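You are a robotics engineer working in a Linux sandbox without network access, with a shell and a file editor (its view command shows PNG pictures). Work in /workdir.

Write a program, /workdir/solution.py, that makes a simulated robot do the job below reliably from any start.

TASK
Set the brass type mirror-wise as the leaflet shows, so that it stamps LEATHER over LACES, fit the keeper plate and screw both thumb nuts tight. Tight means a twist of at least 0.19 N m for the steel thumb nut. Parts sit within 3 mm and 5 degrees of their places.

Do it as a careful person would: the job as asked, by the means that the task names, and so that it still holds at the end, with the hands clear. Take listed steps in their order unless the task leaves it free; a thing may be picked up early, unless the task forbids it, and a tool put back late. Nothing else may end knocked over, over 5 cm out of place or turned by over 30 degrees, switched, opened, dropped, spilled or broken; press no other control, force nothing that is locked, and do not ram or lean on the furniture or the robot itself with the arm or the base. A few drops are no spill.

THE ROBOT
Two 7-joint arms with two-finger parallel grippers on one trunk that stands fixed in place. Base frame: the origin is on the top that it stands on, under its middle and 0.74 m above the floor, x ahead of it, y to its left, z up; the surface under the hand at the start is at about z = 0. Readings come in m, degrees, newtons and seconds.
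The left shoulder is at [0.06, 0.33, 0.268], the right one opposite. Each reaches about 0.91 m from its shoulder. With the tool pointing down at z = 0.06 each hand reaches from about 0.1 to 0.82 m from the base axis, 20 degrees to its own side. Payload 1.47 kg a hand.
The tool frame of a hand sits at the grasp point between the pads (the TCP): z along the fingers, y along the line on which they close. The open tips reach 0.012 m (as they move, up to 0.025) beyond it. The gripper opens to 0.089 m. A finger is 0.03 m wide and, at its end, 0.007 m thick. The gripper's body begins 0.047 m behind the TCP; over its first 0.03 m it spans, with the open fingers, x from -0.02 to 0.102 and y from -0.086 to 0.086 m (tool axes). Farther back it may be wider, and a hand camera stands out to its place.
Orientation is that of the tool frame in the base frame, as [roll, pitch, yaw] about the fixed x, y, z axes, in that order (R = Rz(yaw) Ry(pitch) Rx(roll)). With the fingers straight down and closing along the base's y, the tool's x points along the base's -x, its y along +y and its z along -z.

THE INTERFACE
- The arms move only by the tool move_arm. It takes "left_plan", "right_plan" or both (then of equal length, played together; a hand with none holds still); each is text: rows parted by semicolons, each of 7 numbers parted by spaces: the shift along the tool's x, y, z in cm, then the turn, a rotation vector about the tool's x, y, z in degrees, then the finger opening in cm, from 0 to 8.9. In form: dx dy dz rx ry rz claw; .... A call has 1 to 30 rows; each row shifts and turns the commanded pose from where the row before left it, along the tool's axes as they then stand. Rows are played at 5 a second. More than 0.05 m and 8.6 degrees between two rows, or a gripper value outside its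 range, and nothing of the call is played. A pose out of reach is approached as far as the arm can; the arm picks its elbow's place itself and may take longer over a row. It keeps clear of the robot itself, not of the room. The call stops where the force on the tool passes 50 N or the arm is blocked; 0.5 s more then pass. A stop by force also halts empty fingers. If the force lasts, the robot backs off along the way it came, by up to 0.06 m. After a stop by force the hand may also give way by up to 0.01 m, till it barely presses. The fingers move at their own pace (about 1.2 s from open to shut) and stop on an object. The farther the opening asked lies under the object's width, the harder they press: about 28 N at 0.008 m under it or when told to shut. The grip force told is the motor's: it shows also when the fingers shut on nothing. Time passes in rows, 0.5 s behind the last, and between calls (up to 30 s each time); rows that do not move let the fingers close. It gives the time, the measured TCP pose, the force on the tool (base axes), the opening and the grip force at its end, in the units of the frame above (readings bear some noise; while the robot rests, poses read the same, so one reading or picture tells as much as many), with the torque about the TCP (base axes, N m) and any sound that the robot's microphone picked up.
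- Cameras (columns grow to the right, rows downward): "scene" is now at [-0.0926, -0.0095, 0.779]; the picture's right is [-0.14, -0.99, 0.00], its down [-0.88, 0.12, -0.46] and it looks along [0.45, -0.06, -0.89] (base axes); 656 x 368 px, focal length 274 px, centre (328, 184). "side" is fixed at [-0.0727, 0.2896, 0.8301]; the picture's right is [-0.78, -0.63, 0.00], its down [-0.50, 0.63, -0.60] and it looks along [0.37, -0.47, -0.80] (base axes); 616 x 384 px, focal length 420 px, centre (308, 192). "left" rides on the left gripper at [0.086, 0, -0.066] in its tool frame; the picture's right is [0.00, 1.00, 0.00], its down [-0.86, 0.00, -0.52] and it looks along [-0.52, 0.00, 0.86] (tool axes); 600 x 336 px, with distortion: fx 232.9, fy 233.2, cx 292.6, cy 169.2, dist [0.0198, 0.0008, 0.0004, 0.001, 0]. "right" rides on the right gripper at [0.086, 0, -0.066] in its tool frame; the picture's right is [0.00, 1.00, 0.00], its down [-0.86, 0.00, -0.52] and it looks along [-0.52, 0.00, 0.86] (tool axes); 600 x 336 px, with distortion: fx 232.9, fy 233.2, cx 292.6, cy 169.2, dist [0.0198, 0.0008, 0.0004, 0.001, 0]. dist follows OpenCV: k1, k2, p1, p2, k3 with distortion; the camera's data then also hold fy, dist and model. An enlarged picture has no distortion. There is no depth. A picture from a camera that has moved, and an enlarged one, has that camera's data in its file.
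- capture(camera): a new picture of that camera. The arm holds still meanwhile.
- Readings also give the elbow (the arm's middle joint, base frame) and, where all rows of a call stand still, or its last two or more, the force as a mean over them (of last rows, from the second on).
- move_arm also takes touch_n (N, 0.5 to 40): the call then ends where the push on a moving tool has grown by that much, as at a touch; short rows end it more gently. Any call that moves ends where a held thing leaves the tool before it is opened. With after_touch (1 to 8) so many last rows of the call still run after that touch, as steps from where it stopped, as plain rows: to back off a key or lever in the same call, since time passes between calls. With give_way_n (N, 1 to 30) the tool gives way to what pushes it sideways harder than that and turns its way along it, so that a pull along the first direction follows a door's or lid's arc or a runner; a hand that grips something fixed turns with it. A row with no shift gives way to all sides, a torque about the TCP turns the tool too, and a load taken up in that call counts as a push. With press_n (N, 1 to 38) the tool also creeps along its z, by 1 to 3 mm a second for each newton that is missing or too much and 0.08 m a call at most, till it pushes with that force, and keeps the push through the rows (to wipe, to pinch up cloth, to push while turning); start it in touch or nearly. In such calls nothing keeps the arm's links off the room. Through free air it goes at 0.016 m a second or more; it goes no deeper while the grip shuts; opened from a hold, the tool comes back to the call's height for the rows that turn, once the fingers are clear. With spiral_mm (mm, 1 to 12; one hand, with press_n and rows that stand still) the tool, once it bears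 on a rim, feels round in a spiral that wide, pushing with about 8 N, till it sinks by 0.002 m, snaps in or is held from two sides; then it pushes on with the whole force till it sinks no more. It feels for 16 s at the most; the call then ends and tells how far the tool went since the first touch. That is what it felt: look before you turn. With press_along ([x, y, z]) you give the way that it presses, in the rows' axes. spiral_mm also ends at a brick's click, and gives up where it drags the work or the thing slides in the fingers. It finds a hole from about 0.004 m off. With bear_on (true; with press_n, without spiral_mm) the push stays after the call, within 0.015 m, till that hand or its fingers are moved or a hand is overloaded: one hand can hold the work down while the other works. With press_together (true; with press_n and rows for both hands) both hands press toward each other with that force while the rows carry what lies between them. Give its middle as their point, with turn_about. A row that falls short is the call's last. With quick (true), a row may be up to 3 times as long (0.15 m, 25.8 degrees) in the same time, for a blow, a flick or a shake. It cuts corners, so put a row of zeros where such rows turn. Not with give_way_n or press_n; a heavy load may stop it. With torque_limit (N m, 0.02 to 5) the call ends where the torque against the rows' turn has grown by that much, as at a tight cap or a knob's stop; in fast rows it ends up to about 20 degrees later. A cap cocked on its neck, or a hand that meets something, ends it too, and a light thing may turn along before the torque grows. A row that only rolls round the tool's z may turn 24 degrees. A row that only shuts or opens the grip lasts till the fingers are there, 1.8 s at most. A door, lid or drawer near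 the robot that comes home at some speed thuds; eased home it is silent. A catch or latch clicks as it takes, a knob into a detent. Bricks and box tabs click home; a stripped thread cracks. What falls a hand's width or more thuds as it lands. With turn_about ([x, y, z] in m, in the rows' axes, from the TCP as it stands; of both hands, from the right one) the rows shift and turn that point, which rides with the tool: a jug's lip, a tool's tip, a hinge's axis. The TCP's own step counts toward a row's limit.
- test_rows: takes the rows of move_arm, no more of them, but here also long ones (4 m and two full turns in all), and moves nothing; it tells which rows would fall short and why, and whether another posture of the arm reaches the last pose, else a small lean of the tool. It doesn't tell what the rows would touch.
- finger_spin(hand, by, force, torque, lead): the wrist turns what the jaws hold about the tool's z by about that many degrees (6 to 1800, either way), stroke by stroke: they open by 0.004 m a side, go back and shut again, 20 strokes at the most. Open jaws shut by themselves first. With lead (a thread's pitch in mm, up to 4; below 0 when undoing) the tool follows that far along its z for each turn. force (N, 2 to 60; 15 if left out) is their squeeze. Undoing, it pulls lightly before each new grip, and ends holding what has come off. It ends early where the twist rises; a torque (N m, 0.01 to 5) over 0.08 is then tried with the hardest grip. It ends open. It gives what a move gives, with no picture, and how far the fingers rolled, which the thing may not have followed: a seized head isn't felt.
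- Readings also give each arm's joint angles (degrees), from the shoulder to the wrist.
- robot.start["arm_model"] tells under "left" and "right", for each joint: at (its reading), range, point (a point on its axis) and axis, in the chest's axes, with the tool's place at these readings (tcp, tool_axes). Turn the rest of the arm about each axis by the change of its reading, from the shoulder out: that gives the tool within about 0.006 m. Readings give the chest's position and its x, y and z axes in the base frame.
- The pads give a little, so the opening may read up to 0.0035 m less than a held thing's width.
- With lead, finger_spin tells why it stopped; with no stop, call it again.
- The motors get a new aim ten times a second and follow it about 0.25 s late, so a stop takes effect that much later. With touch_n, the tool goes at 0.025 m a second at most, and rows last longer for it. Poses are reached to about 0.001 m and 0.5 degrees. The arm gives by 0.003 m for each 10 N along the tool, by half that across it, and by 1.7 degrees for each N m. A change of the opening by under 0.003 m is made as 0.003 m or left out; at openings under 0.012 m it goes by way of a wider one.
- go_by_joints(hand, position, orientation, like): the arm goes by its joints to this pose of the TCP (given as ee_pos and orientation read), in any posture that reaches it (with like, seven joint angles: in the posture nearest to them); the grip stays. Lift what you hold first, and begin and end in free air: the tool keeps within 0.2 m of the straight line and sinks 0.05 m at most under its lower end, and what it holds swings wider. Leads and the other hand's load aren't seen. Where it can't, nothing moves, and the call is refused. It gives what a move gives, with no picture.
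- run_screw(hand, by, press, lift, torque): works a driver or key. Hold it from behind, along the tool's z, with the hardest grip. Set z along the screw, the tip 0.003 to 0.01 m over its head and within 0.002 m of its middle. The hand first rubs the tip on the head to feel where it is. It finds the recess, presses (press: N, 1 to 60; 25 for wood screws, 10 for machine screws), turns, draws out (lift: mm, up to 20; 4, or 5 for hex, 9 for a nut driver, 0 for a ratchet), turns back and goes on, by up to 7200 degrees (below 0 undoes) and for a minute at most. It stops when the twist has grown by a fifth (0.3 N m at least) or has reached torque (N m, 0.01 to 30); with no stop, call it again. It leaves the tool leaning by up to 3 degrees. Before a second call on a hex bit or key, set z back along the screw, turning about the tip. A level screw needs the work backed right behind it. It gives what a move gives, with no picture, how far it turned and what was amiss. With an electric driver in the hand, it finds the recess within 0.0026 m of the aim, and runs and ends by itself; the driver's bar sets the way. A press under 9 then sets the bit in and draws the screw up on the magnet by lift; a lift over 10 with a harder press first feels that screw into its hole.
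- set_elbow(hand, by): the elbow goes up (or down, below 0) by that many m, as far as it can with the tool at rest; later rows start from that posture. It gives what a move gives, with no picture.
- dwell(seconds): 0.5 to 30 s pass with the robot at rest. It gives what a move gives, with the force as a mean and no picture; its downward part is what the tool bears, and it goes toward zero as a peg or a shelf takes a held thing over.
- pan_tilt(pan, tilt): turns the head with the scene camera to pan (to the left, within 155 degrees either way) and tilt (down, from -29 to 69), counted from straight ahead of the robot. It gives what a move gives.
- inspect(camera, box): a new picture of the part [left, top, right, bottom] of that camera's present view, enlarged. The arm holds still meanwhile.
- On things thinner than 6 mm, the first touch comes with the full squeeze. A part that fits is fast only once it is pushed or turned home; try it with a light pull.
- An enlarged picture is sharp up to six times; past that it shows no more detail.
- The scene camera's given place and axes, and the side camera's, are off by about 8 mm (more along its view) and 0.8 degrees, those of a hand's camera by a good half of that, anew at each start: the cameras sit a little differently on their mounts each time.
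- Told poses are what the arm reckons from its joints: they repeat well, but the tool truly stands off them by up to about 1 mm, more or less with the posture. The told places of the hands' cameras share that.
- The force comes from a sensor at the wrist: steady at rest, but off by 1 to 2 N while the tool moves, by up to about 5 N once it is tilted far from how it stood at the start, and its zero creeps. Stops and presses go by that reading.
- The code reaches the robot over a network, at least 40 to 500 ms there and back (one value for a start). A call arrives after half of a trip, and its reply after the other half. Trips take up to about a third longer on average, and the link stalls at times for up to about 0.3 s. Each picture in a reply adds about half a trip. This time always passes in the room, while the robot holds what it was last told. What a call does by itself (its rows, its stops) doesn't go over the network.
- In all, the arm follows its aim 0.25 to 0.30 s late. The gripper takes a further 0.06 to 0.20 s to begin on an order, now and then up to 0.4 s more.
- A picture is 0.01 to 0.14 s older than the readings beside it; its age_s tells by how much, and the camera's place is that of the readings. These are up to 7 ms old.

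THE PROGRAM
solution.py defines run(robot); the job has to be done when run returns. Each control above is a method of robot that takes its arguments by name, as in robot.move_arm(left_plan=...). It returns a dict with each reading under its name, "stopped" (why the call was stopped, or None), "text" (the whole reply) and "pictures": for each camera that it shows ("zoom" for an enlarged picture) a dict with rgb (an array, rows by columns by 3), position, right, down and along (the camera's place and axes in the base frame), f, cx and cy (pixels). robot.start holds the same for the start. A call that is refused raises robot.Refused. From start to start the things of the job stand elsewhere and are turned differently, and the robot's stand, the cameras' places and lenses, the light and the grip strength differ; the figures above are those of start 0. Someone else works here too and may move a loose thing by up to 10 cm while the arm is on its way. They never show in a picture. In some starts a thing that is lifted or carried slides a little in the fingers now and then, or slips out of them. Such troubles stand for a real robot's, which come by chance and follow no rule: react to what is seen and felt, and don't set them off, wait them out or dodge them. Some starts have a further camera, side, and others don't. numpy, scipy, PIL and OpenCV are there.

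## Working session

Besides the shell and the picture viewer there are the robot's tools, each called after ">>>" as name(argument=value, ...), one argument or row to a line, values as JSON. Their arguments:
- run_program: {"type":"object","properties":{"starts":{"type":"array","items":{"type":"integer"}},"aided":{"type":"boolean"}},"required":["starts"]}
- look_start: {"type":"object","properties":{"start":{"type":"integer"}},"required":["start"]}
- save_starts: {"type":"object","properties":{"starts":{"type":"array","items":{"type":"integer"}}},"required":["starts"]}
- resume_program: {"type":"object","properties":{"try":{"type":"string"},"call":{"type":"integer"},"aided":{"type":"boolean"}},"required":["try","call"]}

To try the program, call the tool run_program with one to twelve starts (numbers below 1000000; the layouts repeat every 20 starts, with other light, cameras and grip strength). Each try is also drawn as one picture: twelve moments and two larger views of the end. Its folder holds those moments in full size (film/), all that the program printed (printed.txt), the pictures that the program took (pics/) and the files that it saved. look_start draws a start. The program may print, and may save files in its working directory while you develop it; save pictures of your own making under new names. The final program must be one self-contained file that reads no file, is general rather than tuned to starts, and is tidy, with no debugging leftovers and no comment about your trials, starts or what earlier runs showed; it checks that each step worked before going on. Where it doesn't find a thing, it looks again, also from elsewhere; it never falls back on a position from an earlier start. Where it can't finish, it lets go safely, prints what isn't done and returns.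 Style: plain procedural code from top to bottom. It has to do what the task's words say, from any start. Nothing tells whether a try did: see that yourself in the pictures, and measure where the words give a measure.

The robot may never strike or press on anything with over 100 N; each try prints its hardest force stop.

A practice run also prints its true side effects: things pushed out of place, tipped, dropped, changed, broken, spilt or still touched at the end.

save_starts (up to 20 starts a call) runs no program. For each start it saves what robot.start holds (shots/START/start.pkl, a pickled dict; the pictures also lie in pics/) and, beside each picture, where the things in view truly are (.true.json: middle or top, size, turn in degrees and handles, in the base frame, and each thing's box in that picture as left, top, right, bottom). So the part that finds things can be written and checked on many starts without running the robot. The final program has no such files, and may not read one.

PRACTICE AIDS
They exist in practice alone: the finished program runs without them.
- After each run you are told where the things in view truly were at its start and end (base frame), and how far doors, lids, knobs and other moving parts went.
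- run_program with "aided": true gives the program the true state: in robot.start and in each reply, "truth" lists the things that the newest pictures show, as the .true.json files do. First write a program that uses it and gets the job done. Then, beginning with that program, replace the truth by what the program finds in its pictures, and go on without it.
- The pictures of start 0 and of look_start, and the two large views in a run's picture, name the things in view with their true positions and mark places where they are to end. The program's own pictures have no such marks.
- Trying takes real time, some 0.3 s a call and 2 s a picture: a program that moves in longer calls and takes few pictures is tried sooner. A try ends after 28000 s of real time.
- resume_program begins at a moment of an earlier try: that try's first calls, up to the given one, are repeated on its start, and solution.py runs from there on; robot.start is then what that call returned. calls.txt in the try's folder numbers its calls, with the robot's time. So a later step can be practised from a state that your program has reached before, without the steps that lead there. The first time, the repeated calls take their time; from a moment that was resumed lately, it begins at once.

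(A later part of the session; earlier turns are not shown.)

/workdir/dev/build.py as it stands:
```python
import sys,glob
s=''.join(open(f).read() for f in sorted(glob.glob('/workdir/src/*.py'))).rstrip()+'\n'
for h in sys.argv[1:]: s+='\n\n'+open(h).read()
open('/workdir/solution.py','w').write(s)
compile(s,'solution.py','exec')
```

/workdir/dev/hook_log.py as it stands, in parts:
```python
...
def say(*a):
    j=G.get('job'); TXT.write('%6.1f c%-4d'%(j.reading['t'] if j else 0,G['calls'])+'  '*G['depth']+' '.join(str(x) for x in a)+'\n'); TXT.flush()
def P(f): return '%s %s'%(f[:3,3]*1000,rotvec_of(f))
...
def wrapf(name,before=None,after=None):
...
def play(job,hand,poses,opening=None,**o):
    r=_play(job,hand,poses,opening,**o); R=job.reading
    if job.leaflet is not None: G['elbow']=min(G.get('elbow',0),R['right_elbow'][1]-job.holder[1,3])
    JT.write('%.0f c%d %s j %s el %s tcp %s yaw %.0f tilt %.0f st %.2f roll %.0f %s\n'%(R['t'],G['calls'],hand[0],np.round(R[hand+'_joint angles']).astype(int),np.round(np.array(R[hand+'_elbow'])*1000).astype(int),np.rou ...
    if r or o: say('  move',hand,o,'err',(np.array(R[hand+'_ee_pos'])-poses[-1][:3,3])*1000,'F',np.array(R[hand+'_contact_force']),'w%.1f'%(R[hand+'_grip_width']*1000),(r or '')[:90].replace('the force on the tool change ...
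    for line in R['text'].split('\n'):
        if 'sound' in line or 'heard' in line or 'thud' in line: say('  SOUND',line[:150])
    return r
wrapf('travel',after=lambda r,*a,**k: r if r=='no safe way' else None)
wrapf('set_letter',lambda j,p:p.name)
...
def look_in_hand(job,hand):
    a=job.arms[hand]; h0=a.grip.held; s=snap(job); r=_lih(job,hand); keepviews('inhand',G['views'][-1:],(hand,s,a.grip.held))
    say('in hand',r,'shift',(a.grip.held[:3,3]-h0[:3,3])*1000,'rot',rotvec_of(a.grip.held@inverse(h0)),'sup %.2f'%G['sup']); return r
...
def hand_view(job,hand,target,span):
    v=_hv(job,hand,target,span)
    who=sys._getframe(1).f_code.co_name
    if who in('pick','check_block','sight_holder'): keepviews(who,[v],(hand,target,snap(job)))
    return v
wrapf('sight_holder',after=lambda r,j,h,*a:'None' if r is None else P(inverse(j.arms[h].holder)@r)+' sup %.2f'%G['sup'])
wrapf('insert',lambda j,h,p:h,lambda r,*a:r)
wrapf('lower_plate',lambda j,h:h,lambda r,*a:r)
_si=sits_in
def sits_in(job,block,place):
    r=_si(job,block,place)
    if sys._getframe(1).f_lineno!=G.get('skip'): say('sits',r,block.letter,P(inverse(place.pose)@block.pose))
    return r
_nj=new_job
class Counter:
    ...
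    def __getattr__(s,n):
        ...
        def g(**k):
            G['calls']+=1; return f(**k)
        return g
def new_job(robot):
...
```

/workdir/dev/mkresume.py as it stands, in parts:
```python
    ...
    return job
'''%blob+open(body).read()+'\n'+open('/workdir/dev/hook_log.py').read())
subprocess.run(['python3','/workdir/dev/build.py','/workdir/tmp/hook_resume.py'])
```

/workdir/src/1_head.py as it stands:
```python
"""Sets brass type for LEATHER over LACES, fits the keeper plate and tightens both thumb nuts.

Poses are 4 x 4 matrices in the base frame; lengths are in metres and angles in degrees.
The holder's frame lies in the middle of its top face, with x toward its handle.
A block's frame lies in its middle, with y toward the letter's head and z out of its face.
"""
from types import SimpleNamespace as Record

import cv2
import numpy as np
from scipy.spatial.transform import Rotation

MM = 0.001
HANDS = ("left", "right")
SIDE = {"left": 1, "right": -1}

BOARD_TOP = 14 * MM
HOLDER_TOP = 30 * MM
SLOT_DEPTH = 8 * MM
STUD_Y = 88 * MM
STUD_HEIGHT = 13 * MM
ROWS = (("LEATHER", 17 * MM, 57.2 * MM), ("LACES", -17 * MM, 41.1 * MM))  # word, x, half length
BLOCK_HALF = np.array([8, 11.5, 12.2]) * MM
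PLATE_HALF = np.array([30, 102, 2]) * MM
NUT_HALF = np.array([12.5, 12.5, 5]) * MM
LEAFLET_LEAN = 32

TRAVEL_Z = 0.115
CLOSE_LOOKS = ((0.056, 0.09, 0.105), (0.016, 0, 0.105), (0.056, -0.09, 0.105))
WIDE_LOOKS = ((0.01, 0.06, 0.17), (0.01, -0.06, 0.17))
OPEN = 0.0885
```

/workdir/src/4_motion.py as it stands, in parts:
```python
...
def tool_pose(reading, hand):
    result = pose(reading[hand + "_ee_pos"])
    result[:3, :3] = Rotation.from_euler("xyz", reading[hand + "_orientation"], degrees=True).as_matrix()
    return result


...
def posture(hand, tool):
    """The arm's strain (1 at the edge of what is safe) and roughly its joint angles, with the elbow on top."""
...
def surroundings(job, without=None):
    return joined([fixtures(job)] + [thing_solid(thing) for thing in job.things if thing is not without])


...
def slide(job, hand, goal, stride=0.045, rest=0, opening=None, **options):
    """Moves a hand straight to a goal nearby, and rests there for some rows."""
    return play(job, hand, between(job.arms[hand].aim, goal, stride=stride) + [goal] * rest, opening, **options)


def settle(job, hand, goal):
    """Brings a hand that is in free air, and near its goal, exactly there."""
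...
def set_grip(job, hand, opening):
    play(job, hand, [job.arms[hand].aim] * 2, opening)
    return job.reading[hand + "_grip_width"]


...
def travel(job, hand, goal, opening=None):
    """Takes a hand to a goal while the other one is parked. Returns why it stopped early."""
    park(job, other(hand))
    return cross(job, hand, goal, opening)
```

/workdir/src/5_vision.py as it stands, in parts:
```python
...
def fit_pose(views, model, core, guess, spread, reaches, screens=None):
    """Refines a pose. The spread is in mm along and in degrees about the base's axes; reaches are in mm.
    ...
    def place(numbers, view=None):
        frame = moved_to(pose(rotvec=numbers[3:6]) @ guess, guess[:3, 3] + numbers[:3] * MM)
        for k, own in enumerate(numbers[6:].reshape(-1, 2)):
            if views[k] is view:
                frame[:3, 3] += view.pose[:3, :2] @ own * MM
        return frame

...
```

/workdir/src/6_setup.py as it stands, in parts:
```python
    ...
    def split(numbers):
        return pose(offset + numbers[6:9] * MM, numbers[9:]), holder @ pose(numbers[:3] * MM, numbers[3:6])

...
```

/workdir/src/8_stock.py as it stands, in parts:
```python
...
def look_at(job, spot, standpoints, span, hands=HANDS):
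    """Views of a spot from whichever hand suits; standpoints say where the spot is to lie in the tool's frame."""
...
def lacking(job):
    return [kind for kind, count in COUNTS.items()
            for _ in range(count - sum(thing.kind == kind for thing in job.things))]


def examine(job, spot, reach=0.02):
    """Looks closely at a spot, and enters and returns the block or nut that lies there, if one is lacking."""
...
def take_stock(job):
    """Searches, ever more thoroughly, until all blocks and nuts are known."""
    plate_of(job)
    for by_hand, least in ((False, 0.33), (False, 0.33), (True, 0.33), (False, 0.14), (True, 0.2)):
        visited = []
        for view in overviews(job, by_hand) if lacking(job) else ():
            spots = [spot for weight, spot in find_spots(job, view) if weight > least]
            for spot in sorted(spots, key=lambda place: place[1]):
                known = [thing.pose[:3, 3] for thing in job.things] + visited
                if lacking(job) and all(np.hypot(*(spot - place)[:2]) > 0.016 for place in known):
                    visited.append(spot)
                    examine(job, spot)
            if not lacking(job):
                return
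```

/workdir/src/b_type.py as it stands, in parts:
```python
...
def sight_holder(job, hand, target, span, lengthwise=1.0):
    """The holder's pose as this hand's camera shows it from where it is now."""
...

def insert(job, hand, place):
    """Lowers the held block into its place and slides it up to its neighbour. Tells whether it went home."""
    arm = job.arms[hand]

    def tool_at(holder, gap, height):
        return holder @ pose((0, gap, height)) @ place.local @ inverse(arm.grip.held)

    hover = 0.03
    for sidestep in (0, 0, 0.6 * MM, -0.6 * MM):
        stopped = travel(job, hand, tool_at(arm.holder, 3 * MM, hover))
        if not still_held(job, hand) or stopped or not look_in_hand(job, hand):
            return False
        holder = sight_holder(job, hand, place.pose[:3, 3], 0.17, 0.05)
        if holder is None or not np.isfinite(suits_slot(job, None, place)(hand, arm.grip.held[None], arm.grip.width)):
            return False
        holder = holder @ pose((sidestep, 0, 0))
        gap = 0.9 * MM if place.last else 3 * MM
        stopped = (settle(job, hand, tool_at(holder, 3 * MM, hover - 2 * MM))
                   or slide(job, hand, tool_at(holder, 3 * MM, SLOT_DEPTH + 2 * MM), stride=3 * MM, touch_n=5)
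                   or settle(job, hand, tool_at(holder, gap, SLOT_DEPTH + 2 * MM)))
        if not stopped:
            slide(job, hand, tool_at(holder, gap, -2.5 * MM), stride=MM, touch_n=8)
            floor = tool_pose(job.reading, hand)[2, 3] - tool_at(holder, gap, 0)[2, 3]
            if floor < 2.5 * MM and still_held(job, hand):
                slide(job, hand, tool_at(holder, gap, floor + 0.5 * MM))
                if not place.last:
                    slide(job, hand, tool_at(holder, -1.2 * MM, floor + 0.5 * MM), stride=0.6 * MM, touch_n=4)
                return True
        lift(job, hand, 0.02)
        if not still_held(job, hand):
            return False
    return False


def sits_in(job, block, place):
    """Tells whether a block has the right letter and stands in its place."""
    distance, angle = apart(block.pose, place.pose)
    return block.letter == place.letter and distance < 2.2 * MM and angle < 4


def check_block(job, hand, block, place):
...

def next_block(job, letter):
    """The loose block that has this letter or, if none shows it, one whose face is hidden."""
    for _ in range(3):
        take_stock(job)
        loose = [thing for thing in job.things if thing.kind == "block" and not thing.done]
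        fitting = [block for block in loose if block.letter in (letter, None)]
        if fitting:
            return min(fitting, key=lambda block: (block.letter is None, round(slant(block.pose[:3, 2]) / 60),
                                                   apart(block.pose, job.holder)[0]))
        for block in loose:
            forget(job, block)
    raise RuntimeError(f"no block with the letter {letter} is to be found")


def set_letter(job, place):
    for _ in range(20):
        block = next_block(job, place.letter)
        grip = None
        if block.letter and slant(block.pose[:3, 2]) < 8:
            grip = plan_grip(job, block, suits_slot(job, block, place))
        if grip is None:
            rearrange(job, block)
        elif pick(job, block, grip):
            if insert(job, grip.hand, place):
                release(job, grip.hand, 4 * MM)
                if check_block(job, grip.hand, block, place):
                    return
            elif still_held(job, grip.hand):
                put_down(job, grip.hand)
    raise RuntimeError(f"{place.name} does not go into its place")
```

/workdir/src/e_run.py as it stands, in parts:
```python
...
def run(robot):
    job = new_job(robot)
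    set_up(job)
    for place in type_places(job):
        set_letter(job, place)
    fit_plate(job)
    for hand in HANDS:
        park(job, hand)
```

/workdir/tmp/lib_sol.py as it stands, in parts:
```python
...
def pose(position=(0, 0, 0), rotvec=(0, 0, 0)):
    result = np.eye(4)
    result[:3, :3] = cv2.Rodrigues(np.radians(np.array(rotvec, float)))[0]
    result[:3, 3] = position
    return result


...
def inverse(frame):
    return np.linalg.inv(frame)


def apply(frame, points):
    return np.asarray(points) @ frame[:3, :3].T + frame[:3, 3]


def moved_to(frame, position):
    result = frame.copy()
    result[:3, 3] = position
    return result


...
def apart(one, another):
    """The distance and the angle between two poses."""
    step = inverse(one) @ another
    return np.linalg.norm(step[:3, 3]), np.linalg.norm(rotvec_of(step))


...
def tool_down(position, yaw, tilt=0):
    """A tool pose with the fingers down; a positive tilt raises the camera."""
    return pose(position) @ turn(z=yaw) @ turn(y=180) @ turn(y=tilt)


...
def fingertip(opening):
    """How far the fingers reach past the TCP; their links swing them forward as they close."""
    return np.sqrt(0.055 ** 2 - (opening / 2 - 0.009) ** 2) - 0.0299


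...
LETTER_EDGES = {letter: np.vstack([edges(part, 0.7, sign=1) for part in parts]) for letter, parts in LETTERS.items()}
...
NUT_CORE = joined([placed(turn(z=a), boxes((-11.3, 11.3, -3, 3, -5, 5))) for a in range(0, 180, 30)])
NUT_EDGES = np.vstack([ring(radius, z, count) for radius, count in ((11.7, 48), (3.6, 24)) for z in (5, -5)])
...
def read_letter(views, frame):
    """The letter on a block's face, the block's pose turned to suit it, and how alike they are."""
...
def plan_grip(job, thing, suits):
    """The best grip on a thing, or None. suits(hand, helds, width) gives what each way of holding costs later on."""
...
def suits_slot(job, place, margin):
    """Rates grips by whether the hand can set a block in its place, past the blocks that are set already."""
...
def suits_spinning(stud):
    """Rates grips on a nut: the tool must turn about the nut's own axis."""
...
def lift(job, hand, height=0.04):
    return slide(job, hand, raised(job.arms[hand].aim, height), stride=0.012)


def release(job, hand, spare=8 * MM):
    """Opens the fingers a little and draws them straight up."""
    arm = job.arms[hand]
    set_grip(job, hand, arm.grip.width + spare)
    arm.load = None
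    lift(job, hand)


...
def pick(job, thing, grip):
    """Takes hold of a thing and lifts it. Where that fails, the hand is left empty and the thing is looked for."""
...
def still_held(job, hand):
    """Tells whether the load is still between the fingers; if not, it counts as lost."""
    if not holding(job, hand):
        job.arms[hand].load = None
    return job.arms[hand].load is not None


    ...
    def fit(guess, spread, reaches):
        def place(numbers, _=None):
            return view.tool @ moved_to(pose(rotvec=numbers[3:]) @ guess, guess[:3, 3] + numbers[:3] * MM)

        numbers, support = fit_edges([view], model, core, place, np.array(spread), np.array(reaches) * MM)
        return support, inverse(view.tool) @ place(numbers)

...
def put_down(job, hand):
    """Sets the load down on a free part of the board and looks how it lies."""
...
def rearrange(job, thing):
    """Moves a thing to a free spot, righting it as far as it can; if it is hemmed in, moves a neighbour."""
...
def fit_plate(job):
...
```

```bash
cd /workdir && python3 - <<'EOF'
p='src/b_type.py'; s=open(p).read()
a=s.index("def insert("); b=s.index("def next_block(")
s=s[:a]+'''def insert(job, hand, place):
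    """Lowers the held block into its place and slides it up to its neighbour. Returns the holder as seen, or None."""
    arm = job.arms[hand]

    def tool_at(holder, gap, height):
        return holder @ pose((0, gap, height)) @ place.local @ inverse(arm.grip.held)

    def offset_from(tool):
        return (tool_pose(job.reading, hand) - tool)[:3, 3] @ job.holder[:3, :3]

    above = SLOT_DEPTH + 2.5 * MM
    for sidestep in (0, 0, 0.7 * MM, -0.7 * MM):
        stopped = travel(job, hand, tool_at(arm.holder, 3 * MM, 0.03))
        if not still_held(job, hand) or stopped or not look_in_hand(job, hand):
            return None
        seen = sight_holder(job, hand, place.pose[:3, 3], 0.17, 0.05)
        if seen is None or not np.isfinite(suits_slot(job, place, 0)(hand, arm.grip.held[None], arm.grip.width)):
            return None
        holder, gap = seen @ pose((sidestep, 0, 0)), 3 * MM
        stopped = slide(job, hand, tool_at(holder, gap, above), stride=3 * MM, touch_n=5)
        if place.last and not stopped:  # there is little room left, so the neighbour is felt for first
            slide(job, hand, tool_at(holder, -2.5 * MM, above), stride=0.7 * MM, touch_n=3)
            gap = offset_from(tool_at(holder, 0, above))[1] + MM
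        if not (stopped or settle(job, hand, tool_at(holder, gap, above))):
            slide(job, hand, tool_at(holder, gap, -2.5 * MM), stride=MM, touch_n=8)
            floor = offset_from(tool_at(holder, gap, 0))[2]
            if floor < 2.5 * MM and still_held(job, hand):
                slide(job, hand, tool_at(holder, gap, floor + 0.5 * MM))
                if not place.last:
                    slide(job, hand, tool_at(holder, -2.5 * MM, floor + 0.5 * MM), stride=0.7 * MM, touch_n=3)
                    slide(job, hand, tool_pose(job.reading, hand))
                return seen
        lift(job, hand, 0.02)
        if not still_held(job, hand):
            return None
    return None


def sits_in(block, place, holder):
    """Tells whether a block has the right letter and stands in its place."""
    distance, angle = apart(block.pose, holder @ place.local)
    return block.letter == place.letter and distance < 2.5 * MM and angle < 4


def check_block(job, hand, block, place, holder):
    """Looks at a block that has just been set, and enters it as done if it stands as it should."""
    view = hand_view(job, hand, place.pose[:3, 3], 0.09)
    frame, support = fit_pose([view], LETTER_EDGES[place.letter], None, holder @ place.local,
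                              (1.5, 1.5, 0.3, 1, 1, 2), (2, 1.2, 0.8, 0.5))
    block.letter, block.pose, _ = read_letter([view], frame)
    if support > 0.7 and sits_in(block, place, holder):
        job.things.append(block)
    else:
        block, holder = examine(job, place.pose[:3, 3], 0.012), job.holder
    if block is not None and sits_in(block, place, holder):
        block.done, block.pose = True, place.pose
    return block is not None and block.done


'''+s[b:]
s=s.replace("suits_slot(job, block, place))","suits_slot(job, place, 1.2 * MM))")
s=s.replace('''            if insert(job, grip.hand, place):
                release(job, grip.hand, 4 * MM)
                if check_block(job, grip.hand, block, place):''','''            holder = insert(job, grip.hand, place)
            if holder is not None:
                release(job, grip.hand, 4 * MM)
                if check_block(job, grip.hand, block, place, holder):''')
open(p,'w').write(s)

p='src/8_stock.py'; s=open(p).read()
s=s.replace('''            for spot in sorted(spots, key=lambda place: place[1]):
''','''            count = len(lacking(job))
            for spot in sorted(spots[:count], key=lambda place: place[1]) + spots[count:]:
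''')
open(p,'w').write(s)

p='dev/hook_log.py'; s=open(p).read()
s=s.replace('''def sits_in(job,block,place):
    r=_si(job,block,place)
    if sys._getframe(1).f_lineno!=G.get('skip'): say('sits',r,block.letter,P(inverse(place.pose)@block.pose))
''','''def sits_in(block,place,holder):
    r=_si(block,place,holder)
    if G['calls']!=G.get('skip'): say('sits',r,block.letter,P(inverse(holder@place.local)@block.pose))
    G['skip']=G['calls']
''')
s=s.replace("wrapf('insert',lambda j,h,p:h,lambda r,*a:r)","wrapf('insert',None,lambda r,*a:'FAILED' if r is None else None)")
s=s.replace('''wrapf('travel',after=lambda r,*a,**k: r if r=='no safe way' else None)''','''wrapf('cross',after=lambda r,*a,**k: r and r[:150])''')
s=s.replace("    if r or o: say(","    if r or (o and o.get('touch_n') not in (5,6)): say(")
s=s.replace("(r or '')[:90].replace('the force on the tool changed by as much as was asked; the commanded','TOUCH')","'TOUCH' if 'as much as was asked' in (r or '') else (r or '')[:110]")
s=s.replace('''    for line in R['text'].split('\\n'):
        if 'sound' in line or 'heard' in line or 'thud' in line: say('  SOUND',line[:150])
''','')
s=s.replace('''            G['calls']+=1; return f(**k)
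''','''            G['calls']+=1; R=f(**k)
            for line in R['text'].split('\\n'):
                if any(w in line for w in('sound','heard','thud','crack','click')): say('  SOUND',line[:150])
            if 'right_elbow' in R and G.get('job') and G['job'].holder is not None: G['elbow']=min(G.get('elbow',0),R['right_elbow'][1]-G['job'].holder[1,3])
            if n=='go_by_joints': h=k['hand']; JT.write('%.0f c%d HOP %s j %s like %s %s\\n'%(R['t'],G['calls'],h[0],np.round(R[h+'_joint angles']).astype(int),np.round(k['like']).astype(int),R['stopped']))
            if n=='finger_spin': h=k['hand']; say('spin',k,'z %.1f'%(R[h+'_ee_pos'][2]*1000),np.array(R[h+'_ee_pos'][:2])*1000,'j7',R[h+'_joint angles'][6],R['stopped'],{x:R[x] for x in R if not x.startswith(('left','right','chest','head')) and x not in('text','pictures','truth','t','stopped')},R['text'].split('\\n')[-1][:200])
            return R
''')
s=s.replace("    if job.leaflet is not None: G['elbow']=min(G.get('elbow',0),R['right_elbow'][1]-job.holder[1,3])\n","")
s=s.replace("*posture(hand,tool_pose(R,hand)),","posture(hand,tool_pose(R,hand))[0],posture(hand,tool_pose(R,hand))[1][6],")
s=s.replace("wrapf('lower_plate'","wrapf('start_nut',lambda j,h,s:s,lambda r,*a:r)\nwrapf('tighten',lambda j,h,*a:h,lambda r,*a:r)\nwrapf('nut_on_stud',None,lambda r,*a:r)\nwrapf('lower_plate'")
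open(p,'w').write(s)
EOF
cat > src/d_nuts.py <<'EOF'
# ---------------------------------------------------------------- the thumb nuts

def nut_seat(holder, side, height=0.0):
    """Where a nut is when it lies at a height over the plate, on the stud at one side."""
    return apply(holder, (0, side * STUD_Y, 2 * PLATE_HALF[2] + NUT_HALF[2] + height))


def spinning_attitude(hand, point):
    """The tool's attitude, straight down, that leaves the wrist room to turn either way."""
    yaw = min(range(0, 360, 5), key=lambda angle: abs(posture(hand, tool_down(point, angle))[1][6]))
    return tool_down((0, 0, 0), yaw)


def start_nut(job, hand, side):
    """Lowers the held nut onto a stud. Returns the nut's seat as this hand finds it, or None."""
    arm = job.arms[hand]
    attitude = spinning_attitude(hand, nut_seat(job.holder, side))

    def tool_at(holder, height):
        return moved_to(attitude, nut_seat(holder, side, height) - apply(attitude, arm.grip.held[:3, 3]))

    for nudge in ((0, 0), (0, 0), (1.2, 0), (-1.2, 0), (0, 1.2), (0, -1.2)):
        stopped = travel(job, hand, tool_at(arm.holder, 0.035))
        if not still_held(job, hand) or stopped or not look_in_hand(job, hand) or abs(arm.grip.held[2, 2]) < 0.995:
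            return None
        holder = sight_holder(job, hand, nut_seat(job.holder, 0.7 * side), 0.17)
        if holder is None:
            return None
        holder = holder @ pose((*np.multiply(nudge, MM), 0))
        if not (slide(job, hand, tool_at(holder, 0.014), stride=3 * MM, touch_n=5)
                or settle(job, hand, tool_at(holder, 0.014))):
            slide(job, hand, tool_at(holder, 2 * MM), stride=0.8 * MM, touch_n=5)
            height = job.reading[hand + "_ee_pos"][2] - tool_at(holder, 0)[2, 3]
            if height < 8 * MM and still_held(job, hand):
                return nut_seat(holder, side)
        lift(job, hand, 0.02)
        if not still_held(job, hand):
            return None
    return None


def tighten(job, hand, seat):
    """Turns the nut on a stud down, a turn at a time, until the wrist feels the twist asked for twice over."""
    arm = job.arms[hand]
    attitude, felt = spinning_attitude(hand, seat), 0
    for _ in range(14):
        job.reading = job.robot.finger_spin(hand=hand, by=360, lead=1, torque=NUT_TORQUE)
        arm.aim, arm.opening, arm.load = tool_pose(job.reading, hand), job.reading[hand + "_grip_width"], None
        felt = felt + 1 if "torque asked" in (job.reading["stopped"] or "") else 0
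        if felt == 2:
            break
        set_grip(job, hand, 2 * NUT_HALF[0] + 7 * MM)
        tool = moved_to(attitude, (*arm.aim[:2, 3], seat[2] - 2 * MM + fingertip(2 * NUT_HALF[0])))
        if slide(job, hand, tool, stride=2 * MM):
            break
    lift(job, hand)
    return felt == 2


def nut_on_stud(job, side):
    """How high a nut on this stud stands over the plate, or None if there is none."""
    views = look_at(job, nut_seat(job.holder, side), CLOSE_LOOKS, 0.12)
    fits = [fit_pose(views, NUT_EDGES, NUT_CORE, pose(nut_seat(job.holder, side, height * MM)),
                     (1.5, 1.5, 1.5, 2, 2, 0.01), (2.5, 2, 1.2, 0.8), surroundings(job)) for height in (0, 3, 6, 9)]
    frame, support = max(fits, key=lambda fit: fit[1])
    offset = frame[:3, 3] - nut_seat(job.holder, side)
    return offset[2] if support > 0.6 and np.hypot(*offset[:2]) < 3 * MM else None


def fit_nut(job, side):
    seat = nut_seat(job.holder, side)
    for _ in range(12):
        take_stock(job)
        loose = [thing for thing in job.things if thing.kind == "nut" and not thing.done]
        if not loose:
            break
        nut = min(loose, key=lambda thing: -side * thing.pose[1, 3])
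        grip = plan_grip(job, nut, suits_spinning(seat))
        if grip is None:
            rearrange(job, nut)
        elif pick(job, nut, grip):
            felt_seat = start_nut(job, grip.hand, side)
            if felt_seat is not None:
                tight = tighten(job, grip.hand, felt_seat)
                height = nut_on_stud(job, side)
                if tight and height is not None and height < 1.5 * MM:
                    nut.done, nut.pose = True, pose(seat)
                    job.things.append(nut)
                    return
            elif still_held(job, grip.hand):
                put_down(job, grip.hand)
    raise RuntimeError("a thumb nut is not tight")


EOF
sed -i 's/^OPEN = 0.0885/OPEN = 0.0885\nNUT_TORQUE = 0.28/' src/1_head.py
python3 - <<'EOF'
p='/workdir/src/e_run.py'; s=open(p).read()
s=s.replace("    fit_plate(job)\n","    fit_plate(job)\n    for side in (-1, 1):\n        fit_nut(job, side)\n")
open(p,'w').write(s)
EOF
cat src/e_run.py; python3 dev/build.py dev/hook_log.py
```

```text
# ---------------------------------------------------------------- the job

def run(robot):
    job = new_job(robot)
    set_up(job)
    for place in type_places(job):
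        set_letter(job, place)
    fit_plate(job)
    for side in (-1, 1):
        fit_nut(job, side)
    for hand in HANDS:
        park(job, hand)
```

>>> run_program(
  starts=[4,7,1],
  aided=true,
)

```text
start 4: the program ran to its end; ended at 1790 s after 1184 calls; force stops 0; side effects: none; picture: runs/014_start4/film.png
truly, at the start (base frame, m): type holder middle [0.389, 0.065, 0.029], turned -90.0 degrees; letter l block middle [0.39, -0.095, 0.026], turned -90.0 degrees; letter e block middle [0.442, 0.258, 0.026], turned -112.0 degrees; letter a block middle [0.489, -0.212, 0.026], turned -110.0 degrees; letter t block middle [0.316, 0.281, 0.026], turned -85.0 degrees; letter h block middle [0.514, 0.051, 0.008], turned -16.0 degrees; letter e block middle [0.433, 0.213, 0.026], turned 102.0 degrees; letter r block middle [0.45, -0.15, 0.026], turned -90.0 degrees; letter l block middle [0.292, 0.387, 0.008], turned 98.0 degrees; letter a block middle [0.511, -0.033, 0.012], turned 122.0 degrees; letter c block middle [0.492, 0.264, 0.026], turned -15.0 degrees; letter e block middle [0.307, -0.213, 0.026], turned 50.0 degrees; letter s block middle [0.536, 0.196, 0.011], turned -103.0 degrees; blue keeper plate middle [0.25, 0.065, 0.024], turned -90.0 degrees; steel thumb nut middle [0.26, 0.3, 0.019], turned 157.0 degrees; steel thumb nut middle [0.219, -0.1, 0.019], turned -57.0 degrees
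truly, at the end (base frame, m): type holder middle [0.388, 0.065, 0.029], turned -90.0 degrees; letter l block middle [0.367, 0.016, 0.034], turned -90.0 degrees; letter e block middle [0.366, 0.096, 0.034], turned -90.0 degrees; letter a block middle [0.46, -0.205, 0.026], turned -105.0 degrees; letter t block middle [0.366, 0.064, 0.034], turned -90.0 degrees; letter h block middle [0.366, 0.08, 0.034], turned -90.0 degrees; letter e block middle [0.366, 0.032, 0.034], turned -90.0 degrees; letter r block middle [0.366, 0.113, 0.034], turned -90.0 degrees; letter l block middle [0.332, 0.033, 0.034], turned -90.0 degrees; letter a block middle [0.366, 0.048, 0.034], turned -90.0 degrees; letter c block middle [0.492, 0.264, 0.026], turned -15.0 degrees; letter e block middle [0.307, -0.213, 0.026], turned 50.0 degrees; letter s block middle [0.536, 0.196, 0.011], turned -103.0 degrees; blue keeper plate middle [0.25, 0.065, 0.024], turned -90.0 degrees; steel thumb nut middle [0.26, 0.3, 0.019], turned 157.0 degrees; steel thumb nut middle [0.219, -0.1, 0.019], turned -57.0 degrees
Traceback (most recent call last):
  File "solution.py", line 1764, in run
    try: _run(Counter(robot))
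         ~~~~^^^^^^^^^^^^^^^^
  File "solution.py", line 1672, in run
    set_letter(job, place)
    ~~~~~~~~~~^^^^^^^^^^^^
  File "solution.py", line 1694, in g
    try: r=f(*a,**k)
           ~^^^^^^^^
  File "solution.py", line 1502, in set_letter
    raise RuntimeError(f"{place.name} does not go into its place")
RuntimeError: letter 2 of LACES does not go into its place

start 7: the program ran to its end; ended at 1990 s after 1525 calls; force stops 0; side effects: none; picture: runs/014_start7/film.png
truly, at the start (base frame, m): type holder middle [0.339, 0.065, 0.029], turned -90.0 degrees; letter l block middle [0.476, -0.134, 0.011], turned 64.0 degrees; letter e block middle [0.44, 0.166, 0.026], turned -170.0 degrees; letter a block middle [0.387, -0.219, 0.026], turned -112.0 degrees; letter t block middle [0.246, 0.231, 0.026], turned -180.0 degrees; letter h block middle [0.467, 0.051, 0.011], turned -90.0 degrees; letter e block middle [0.383, 0.242, 0.026], turned 65.0 degrees; letter r block middle [0.478, -0.089, 0.008], turned 157.0 degrees; letter l block middle [0.21, 0.278, 0.026], turned 121.0 degrees; letter a block middle [0.398, -0.138, 0.026], turned 89.0 degrees; letter c block middle [0.318, 0.197, 0.026], turned 150.0 degrees; letter e block middle [0.172, -0.103, 0.026], turned -116.0 degrees; letter s block middle [0.47, 0.264, 0.008], turned 146.0 degrees; blue keeper plate middle [0.2, 0.065, 0.024], turned -90.0 degrees; steel thumb nut middle [0.266, 0.39, 0.005], turned 21.0 degrees; steel thumb nut middle [0.294, -0.189, 0.019], turned -9.0 degrees
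truly, at the end (base frame, m): type holder middle [0.339, 0.065, 0.029], turned -90.0 degrees; letter l block middle [0.283, 0.032, 0.034], turned -90.0 degrees; letter e block middle [0.317, 0.032, 0.034], turned -90.0 degrees; letter a block middle [0.395, -0.203, 0.026], turned -105.0 degrees; letter t block middle [0.317, 0.064, 0.034], turned -90.0 degrees; letter h block middle [0.317, 0.08, 0.034], turned -90.0 degrees; letter e block middle [0.317, 0.096, 0.034], turned -90.0 degrees; letter r block middle [0.317, 0.112, 0.034], turned -90.0 degrees; letter l block middle [0.317, 0.016, 0.034], turned -90.0 degrees; letter a block middle [0.317, 0.048, 0.034], turned -90.0 degrees; letter c block middle [0.318, 0.197, 0.026], turned 150.0 degrees; letter e block middle [0.191, -0.193, 0.026], turned -93.0 degrees; letter s block middle [0.407, 0.314, 0.026], turned 92.0 degrees; blue keeper plate middle [0.2, 0.065, 0.024], turned -90.0 degrees; steel thumb nut middle [0.266, 0.39, 0.005], turned 21.0 degrees; steel thumb nut middle [0.294, -0.189, 0.019], turned -9.0 degrees
Traceback (most recent call last):
  File "solution.py", line 1764, in run
    try: _run(Counter(robot))
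         ~~~~^^^^^^^^^^^^^^^^
  File "solution.py", line 1672, in run
    set_letter(job, place)
    ~~~~~~~~~~^^^^^^^^^^^^
  File "solution.py", line 1694, in g
    try: r=f(*a,**k)
           ~^^^^^^^^
  File "solution.py", line 1502, in set_letter
    raise RuntimeError(f"{place.name} does not go into its place")
RuntimeError: letter 2 of LACES does not go into its place

start 1: the program ran to its end; ended at 1431 s after 809 calls; force stops 0; side effects: none; picture: runs/014_start1/film.png
truly, at the start (base frame, m): type holder middle [0.339, 0.065, 0.029], turned -90.0 degrees; letter l block middle [0.363, -0.134, 0.026], turned 82.0 degrees; letter e block middle [0.441, 0.21, 0.026], turned 95.0 degrees; letter a block middle [0.22, -0.064, 0.026], turned 179.0 degrees; letter t block middle [0.285, 0.329, 0.026], turned -145.0 degrees; letter h block middle [0.488, 0.027, 0.012], turned -89.0 degrees; letter e block middle [0.468, 0.108, 0.008], turned -51.0 degrees; letter r block middle [0.462, -0.105, 0.012], turned 40.0 degrees; letter l block middle [0.277, 0.232, 0.026], turned -170.0 degrees; letter a block middle [0.477, -0.062, 0.011], turned 85.0 degrees; letter c block middle [0.395, -0.096, 0.026], turned -59.0 degrees; letter e block middle [0.361, -0.22, 0.026], turned 58.0 degrees; letter s block middle [0.442, 0.245, 0.026], turned 70.0 degrees; blue keeper plate middle [0.2, 0.065, 0.024], turned -90.0 degrees; steel thumb nut middle [0.204, 0.289, 0.019], turned -149.0 degrees; steel thumb nut middle [0.452, -0.159, 0.013], turned 116.0 degrees
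truly, at the end (base frame, m): type holder middle [0.339, 0.065, 0.029], turned -90.0 degrees; letter l block middle [0.305, -0.053, 0.022], turned -23.0 degrees; letter e block middle [0.317, 0.032, 0.034], turned -90.0 degrees; letter a block middle [0.317, 0.048, 0.034], turned -90.0 degrees; letter t block middle [0.317, 0.064, 0.034], turned -90.0 degrees; letter h block middle [0.317, 0.08, 0.034], turned -90.0 degrees; letter e block middle [0.317, 0.096, 0.034], turned -90.0 degrees; letter r block middle [0.317, 0.112, 0.034], turned -90.0 degrees; letter l block middle [0.317, 0.016, 0.034], turned -90.0 degrees; letter a block middle [0.303, -0.149, 0.022], turned 20.0 degrees; letter c block middle [0.395, -0.096, 0.026], turned -59.0 degrees; letter e block middle [0.361, -0.22, 0.026], turned 58.0 degrees; letter s block middle [0.442, 0.245, 0.026], turned 70.0 degrees; blue keeper plate middle [0.2, 0.065, 0.024], turned -90.0 degrees; steel thumb nut middle [0.204, 0.289, 0.019], turned -149.0 degrees; steel thumb nut middle [0.452, -0.159, 0.012], turned 117.0 degrees
ution.py", line 1672, in run
    set_letter(job, place)
    ~~~~~~~~~~^^^^^^^^^^^^
  File "solution.py", line 1694, in g
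    try: r=f(*a,**k)
           ~^^^^^^^^
  File "solution.py", line 1493, in set_letter
    rearrange(job, block)
    ~~~~~~~~~^^^^^^^^^^^^
  File "solution.py", line 1694, in g
    try: r=f(*a,**k)
           ~^^^^^^^^
  File "solution.py", line 1385, in rearrange
    raise RuntimeError(f"no hand can get hold of a {thing.kind}")
RuntimeError: no hand can get hold of a block
```

```bash
cd /workdir; grep -n -A32 "letter 2 of LACES" runs/014_start4/log.txt | head -40 | cut -c1-170; echo; grep -A14 "letter 2 of LACES" runs/014_start7/log.txt | head -15 | cut -c1-170; echo; grep -A400 "letter 1 of LACES" runs/014_start1/log.txt | grep -v "^  " | cut -c1-170 | tail -n 50
```

```text
120: 881.4 c615 set_letter letter 2 of LACES
121- 881.4 c615   rearrange block A [ 488.8 -210.8   26.2] tilt0 yaw-109.9 s1.18
122- 881.4 c615     pick block A [ 488.8 -210.8   26.2] tilt0 yaw-109.9 s1.18 | right w16 open25 tilt0 cost0.9 held [ 0.   0.  18.1]
123- 913.0 c634     = pick True w15.9
124- 913.0 c634     put_down right
125- 917.0 c638       in hand True shift [ 0.3 -0.6 -0. ] rot [-0.   0.2  0.1] sup 0.83
126- 922.5 c640         move right {'touch_n': 4} err [-0.1  0.5  3.8] F [0.2 0.  0.8] w15.9 TOUCH
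127- 937.0 c652       = examine [ 459.9 -203.5] -> block A [ 458.9 -203.4   26.2] tilt0 yaw-105.0 s1.19
128- 937.0 c652   rearrange block A [ 458.9 -203.4   26.2] tilt0 yaw-105.0 s1.19
129- 937.0 c652     pick block A [ 458.9 -203.4   26.2] tilt0 yaw-105.0 s1.19 | right w16 open25 tilt0 cost0.4 held [-0.   0.  18.1]
130- 956.8 c662     = pick True w15.9
131- 956.8 c662     put_down right
132- 960.6 c666       in hand True shift [ 0.7 -0.6 -0. ] rot [-0.1  0.3  0. ] sup 0.84
133- 966.5 c668         move right {'touch_n': 4} err [0.2 0.2 3.8] F [ 0.3 -0.8  1.3] w15.9 TOUCH
134- 981.3 c680       = examine [ 459.9 -203.5] -> block A [ 459.3 -203.7   26.2] tilt0 yaw-104.7 s1.18
135- 981.3 c680   rearrange block A [ 459.3 -203.7   26.2] tilt0 yaw-104.7 s1.18
136- 981.3 c680     pick block A [ 459.3 -203.7   26.2] tilt0 yaw-104.7 s1.18 | right w16 open25 tilt0 cost0.4 held [-0.  -0.  18.1]
137-1001.1 c690     = pick True w15.9
138-1001.1 c690     put_down right
139-1005.1 c694       in hand True shift [ 1.7 -0.7  0. ] rot [-0.   0.4 -0.1] sup 0.86
140-1010.4 c696         move right {'touch_n': 4} err [ 0.5 -0.5  4. ] F [ 0.6 -0.9  1. ] w15.9 TOUCH
141-1024.8 c708       = examine [ 459.9 -203.5] -> block A [ 459.4 -204.5   26.2] tilt0 yaw-104.8 s1.19
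142-1024.8 c708   rearrange block A [ 459.4 -204.5   26.2] tilt0 yaw-104.8 s1.19
143-1024.8 c708     pick block A [ 459.4 -204.5   26.2] tilt0 yaw-104.8 s1.19 | right w16 open25 tilt0 cost0.4 held [ 0.  -0.  18.1]
144-1044.1 c718     = pick True w15.9
145-1044.1 c718     put_down right
146-1047.9 c722       in hand True shift [ 1.2 -0.7 -0. ] rot [-0.1  0.4  0. ] sup 0.83
147-1053.6 c724         move right {'touch_n': 4} err [0.7 0.2 3.7] F [ 0.4 -0.4  0.9] w15.9 TOUCH
148-1069.6 c736       = examine [ 459.9 -203.5] -> block A [ 459.9 -204.2   26.2] tilt0 yaw-105.1 s1.19
149-1069.6 c736   rearrange block A [ 459.9 -204.2   26.2] tilt0 yaw-105.1 s1.19
150-1069.6 c736     pick block A [ 459.9 -204.2   26.2] tilt0 yaw-105.1 s1.19 | right w16 open25 tilt0 cost0.4 held [ 0.   0.  18.1]
151-1089.2 c746     = pick True w15.9
152-1089.2 c746     put_down right
--
273:RuntimeError: letter 2 of LACES does not go into its place
274-
275-1789.5 c1184end cpu 155 elbow -0.47

1235.9 c969 set_letter letter 2 of LACES
1235.9 c969   rearrange block A [ 386.9 -218.4   26.2] tilt0 yaw-112.6 s1.18
1235.9 c969     pick block A [ 386.9 -218.4   26.2] tilt0 yaw-112.6 s1.18 | right w16 open25 tilt5 cost0.6 held [ 0.  -0.  18.1]
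1254.2 c981     = pick True w15.9
1254.2 c981     put_down right
1257.7 c985       in hand True shift [0.9 0.6 0. ] rot [ 0.  -1.5  0.2] sup 0.71
1262.3 c987         move right {'touch_n': 4} err [ 0.5 -0.3  4.8] F [ 0.  -0.5  1.2] w15.9 TOUCH
1273.6 c999       = examine [ 394.6 -204.5] -> block A [ 395.4 -204.    26.2] tilt0 yaw-105.7 s1.19
1273.6 c999   rearrange block A [ 395.4 -204.    26.2] tilt0 yaw-105.7 s1.19
1273.6 c999     pick block A [ 395.4 -204.    26.2] tilt0 yaw-105.7 s1.19 | right w16 open25 tilt5 cost0.4 held [ 0.   0.  18.1]
1290.6 c1008    = pick True w15.9
1290.6 c1008    put_down right
1294.0 c1012      in hand True shift [-1.8  0.8 -0.1] rot [0.  0.8 0.1] sup 0.79
1298.9 c1014        move right {'touch_n': 4} err [0.4 0.4 2.9] F [ 0.6 -0.6  1.1] w15.9 TOUCH
1310.0 c1026      = examine [ 394.6 -204.5] -> block A [ 397.5 -203.4   26.2] tilt0 yaw-104.8 s1.17

1009.2 c629 set_letter letter 1 of LACES
1009.2 c629   pick block L [ 360.5 -133.5   26.2] tilt0 yaw82.9 s1.00 | left w18 open27 tilt0 cost2.3 held [ 0.   0.  30.1]
1027.0 c639   = pick True w18.2
1030.9 c641   = cross stopped (left hand): the held thing left the tool; the commanded pose is now the measured one
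1030.9 c641   = insert FAILED
1030.9 c641   overviews False
1063.0 c663   = examine [309.3 -56.8] -> block None [302.1 -53.   22. ] tilt90 yaw165.7 s1.13
1063.0 c663   rearrange block None [302.1 -53.   22. ] tilt90 yaw165.7 s1.13
1063.0 c663     pick block A [ 307.1 -101.    26.2] tilt0 yaw-134.1 s1.17 | left w16 open25 tilt0 cost0.4 held [ 0.   0.  18.1]
1107.7 c673     = pick True w15.8
1107.7 c673     put_down left
1112.0 c677       in hand True shift [ 1.4  0.3 -0. ] rot [ 0.  -0.1 -0.3] sup 0.83
1118.1 c679         move left {'touch_n': 4} err [ 0.3 -0.3  3.6] F [ 0.1 -0.5  0.5] w15.8 TOUCH
1134.3 c691       = examine [ 305.8 -115.3] -> block A [ 304.3 -114.7   26.2] tilt0 yaw-134.5 s0.99
1134.3 c691   rearrange block None [302.1 -53.   22. ] tilt90 yaw165.7 s1.13
1134.3 c691     pick block A [ 304.3 -114.7   26.2] tilt0 yaw-134.5 s0.99 | left w16 open25 tilt0 cost0.4 held [-0.   0.  18.1]
1177.9 c701     = pick True w15.8
1177.9 c701     put_down left
1182.1 c705       in hand True shift [1.1 0.3 0. ] rot [ 0.1 -0.4 -0.3] sup 0.82
1188.1 c707         move left {'touch_n': 4} err [0.3 0.1 4.2] F [ 0.1 -0.7  0.3] w15.8 TOUCH
1204.3 c719       = examine [ 305.8 -115.3] -> block A [ 304.9 -115.    26.2] tilt0 yaw-134.2 s1.00
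1204.3 c719   rearrange block None [302.1 -53.   22. ] tilt90 yaw165.7 s1.13
1204.3 c719     pick block A [ 304.9 -115.    26.2] tilt0 yaw-134.2 s1.00 | left w16 open25 tilt0 cost0.4 held [-0.   0.  18.1]
1248.1 c729     = pick True w15.8
1248.1 c729     put_down left
1252.3 c733       in hand True shift [ 0.7  0.2 -0. ] rot [ 0.1  0.  -0.3] sup 0.86
1258.6 c735         move left {'touch_n': 4} err [ 0.5 -0.1  3.8] F [ 0.  -0.4  0.3] w15.8 TOUCH
1273.4 c747       = examine [ 305.8 -115.3] -> block A [ 304.6 -114.7   26.2] tilt0 yaw-134.7 s0.98
1273.4 c747   rearrange block None [302.1 -53.   22. ] tilt90 yaw165.7 s1.13
1273.4 c747     pick block A [ 304.6 -114.7   26.2] tilt0 yaw-134.7 s0.98 | left w16 open25 tilt0 cost0.4 held [ 0.   0.  18.1]
1320.2 c757     = pick True w15.8
1320.2 c757     put_down left
1324.5 c761       in hand True shift [2.1 0.3 0. ] rot [ 0.1 -0.6 -0.4] sup 0.86
1330.8 c763         move left {'touch_n': 4} err [-0.  -0.6  4.4] F [ 0.2 -0.5  0.4] w15.8 TOUCH
1346.9 c775       = examine [ 305.8 -115.3] -> block A [ 303.8 -114.7   26.2] tilt0 yaw-134.4 s0.98
1346.9 c775   rearrange block None [302.1 -53.   22. ] tilt90 yaw165.7 s1.13
1346.9 c775     pick block A [ 303.8 -114.7   26.2] tilt0 yaw-134.4 s0.98 | left w16 open25 tilt0 cost0.4 held [ 0.  -0.  18.1]
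1393.9 c785         move left {} err [ 0.4 -0.1  0.4] F [ 0.  -0.3 -0.1] w7.3 stopped in row 4 (left hand): the held thing left the tool; the commanded pose is now the me
1393.9 c785     = pick False w7.3
1393.9 c785   overviews False
1429.9 c809   = examine [ 310.  -143.8] -> block None [ 301.1 -148.9   22. ] tilt90 yaw-59.4 s1.17
1429.9 c809   rearrange block None [302.1 -53.   22. ] tilt90 yaw165.7 s1.13
1429.9 c809 Traceback (most recent call last):
RuntimeError: no hand can get hold of a block

1429.9 c809 end cpu 235 elbow -0.48
```

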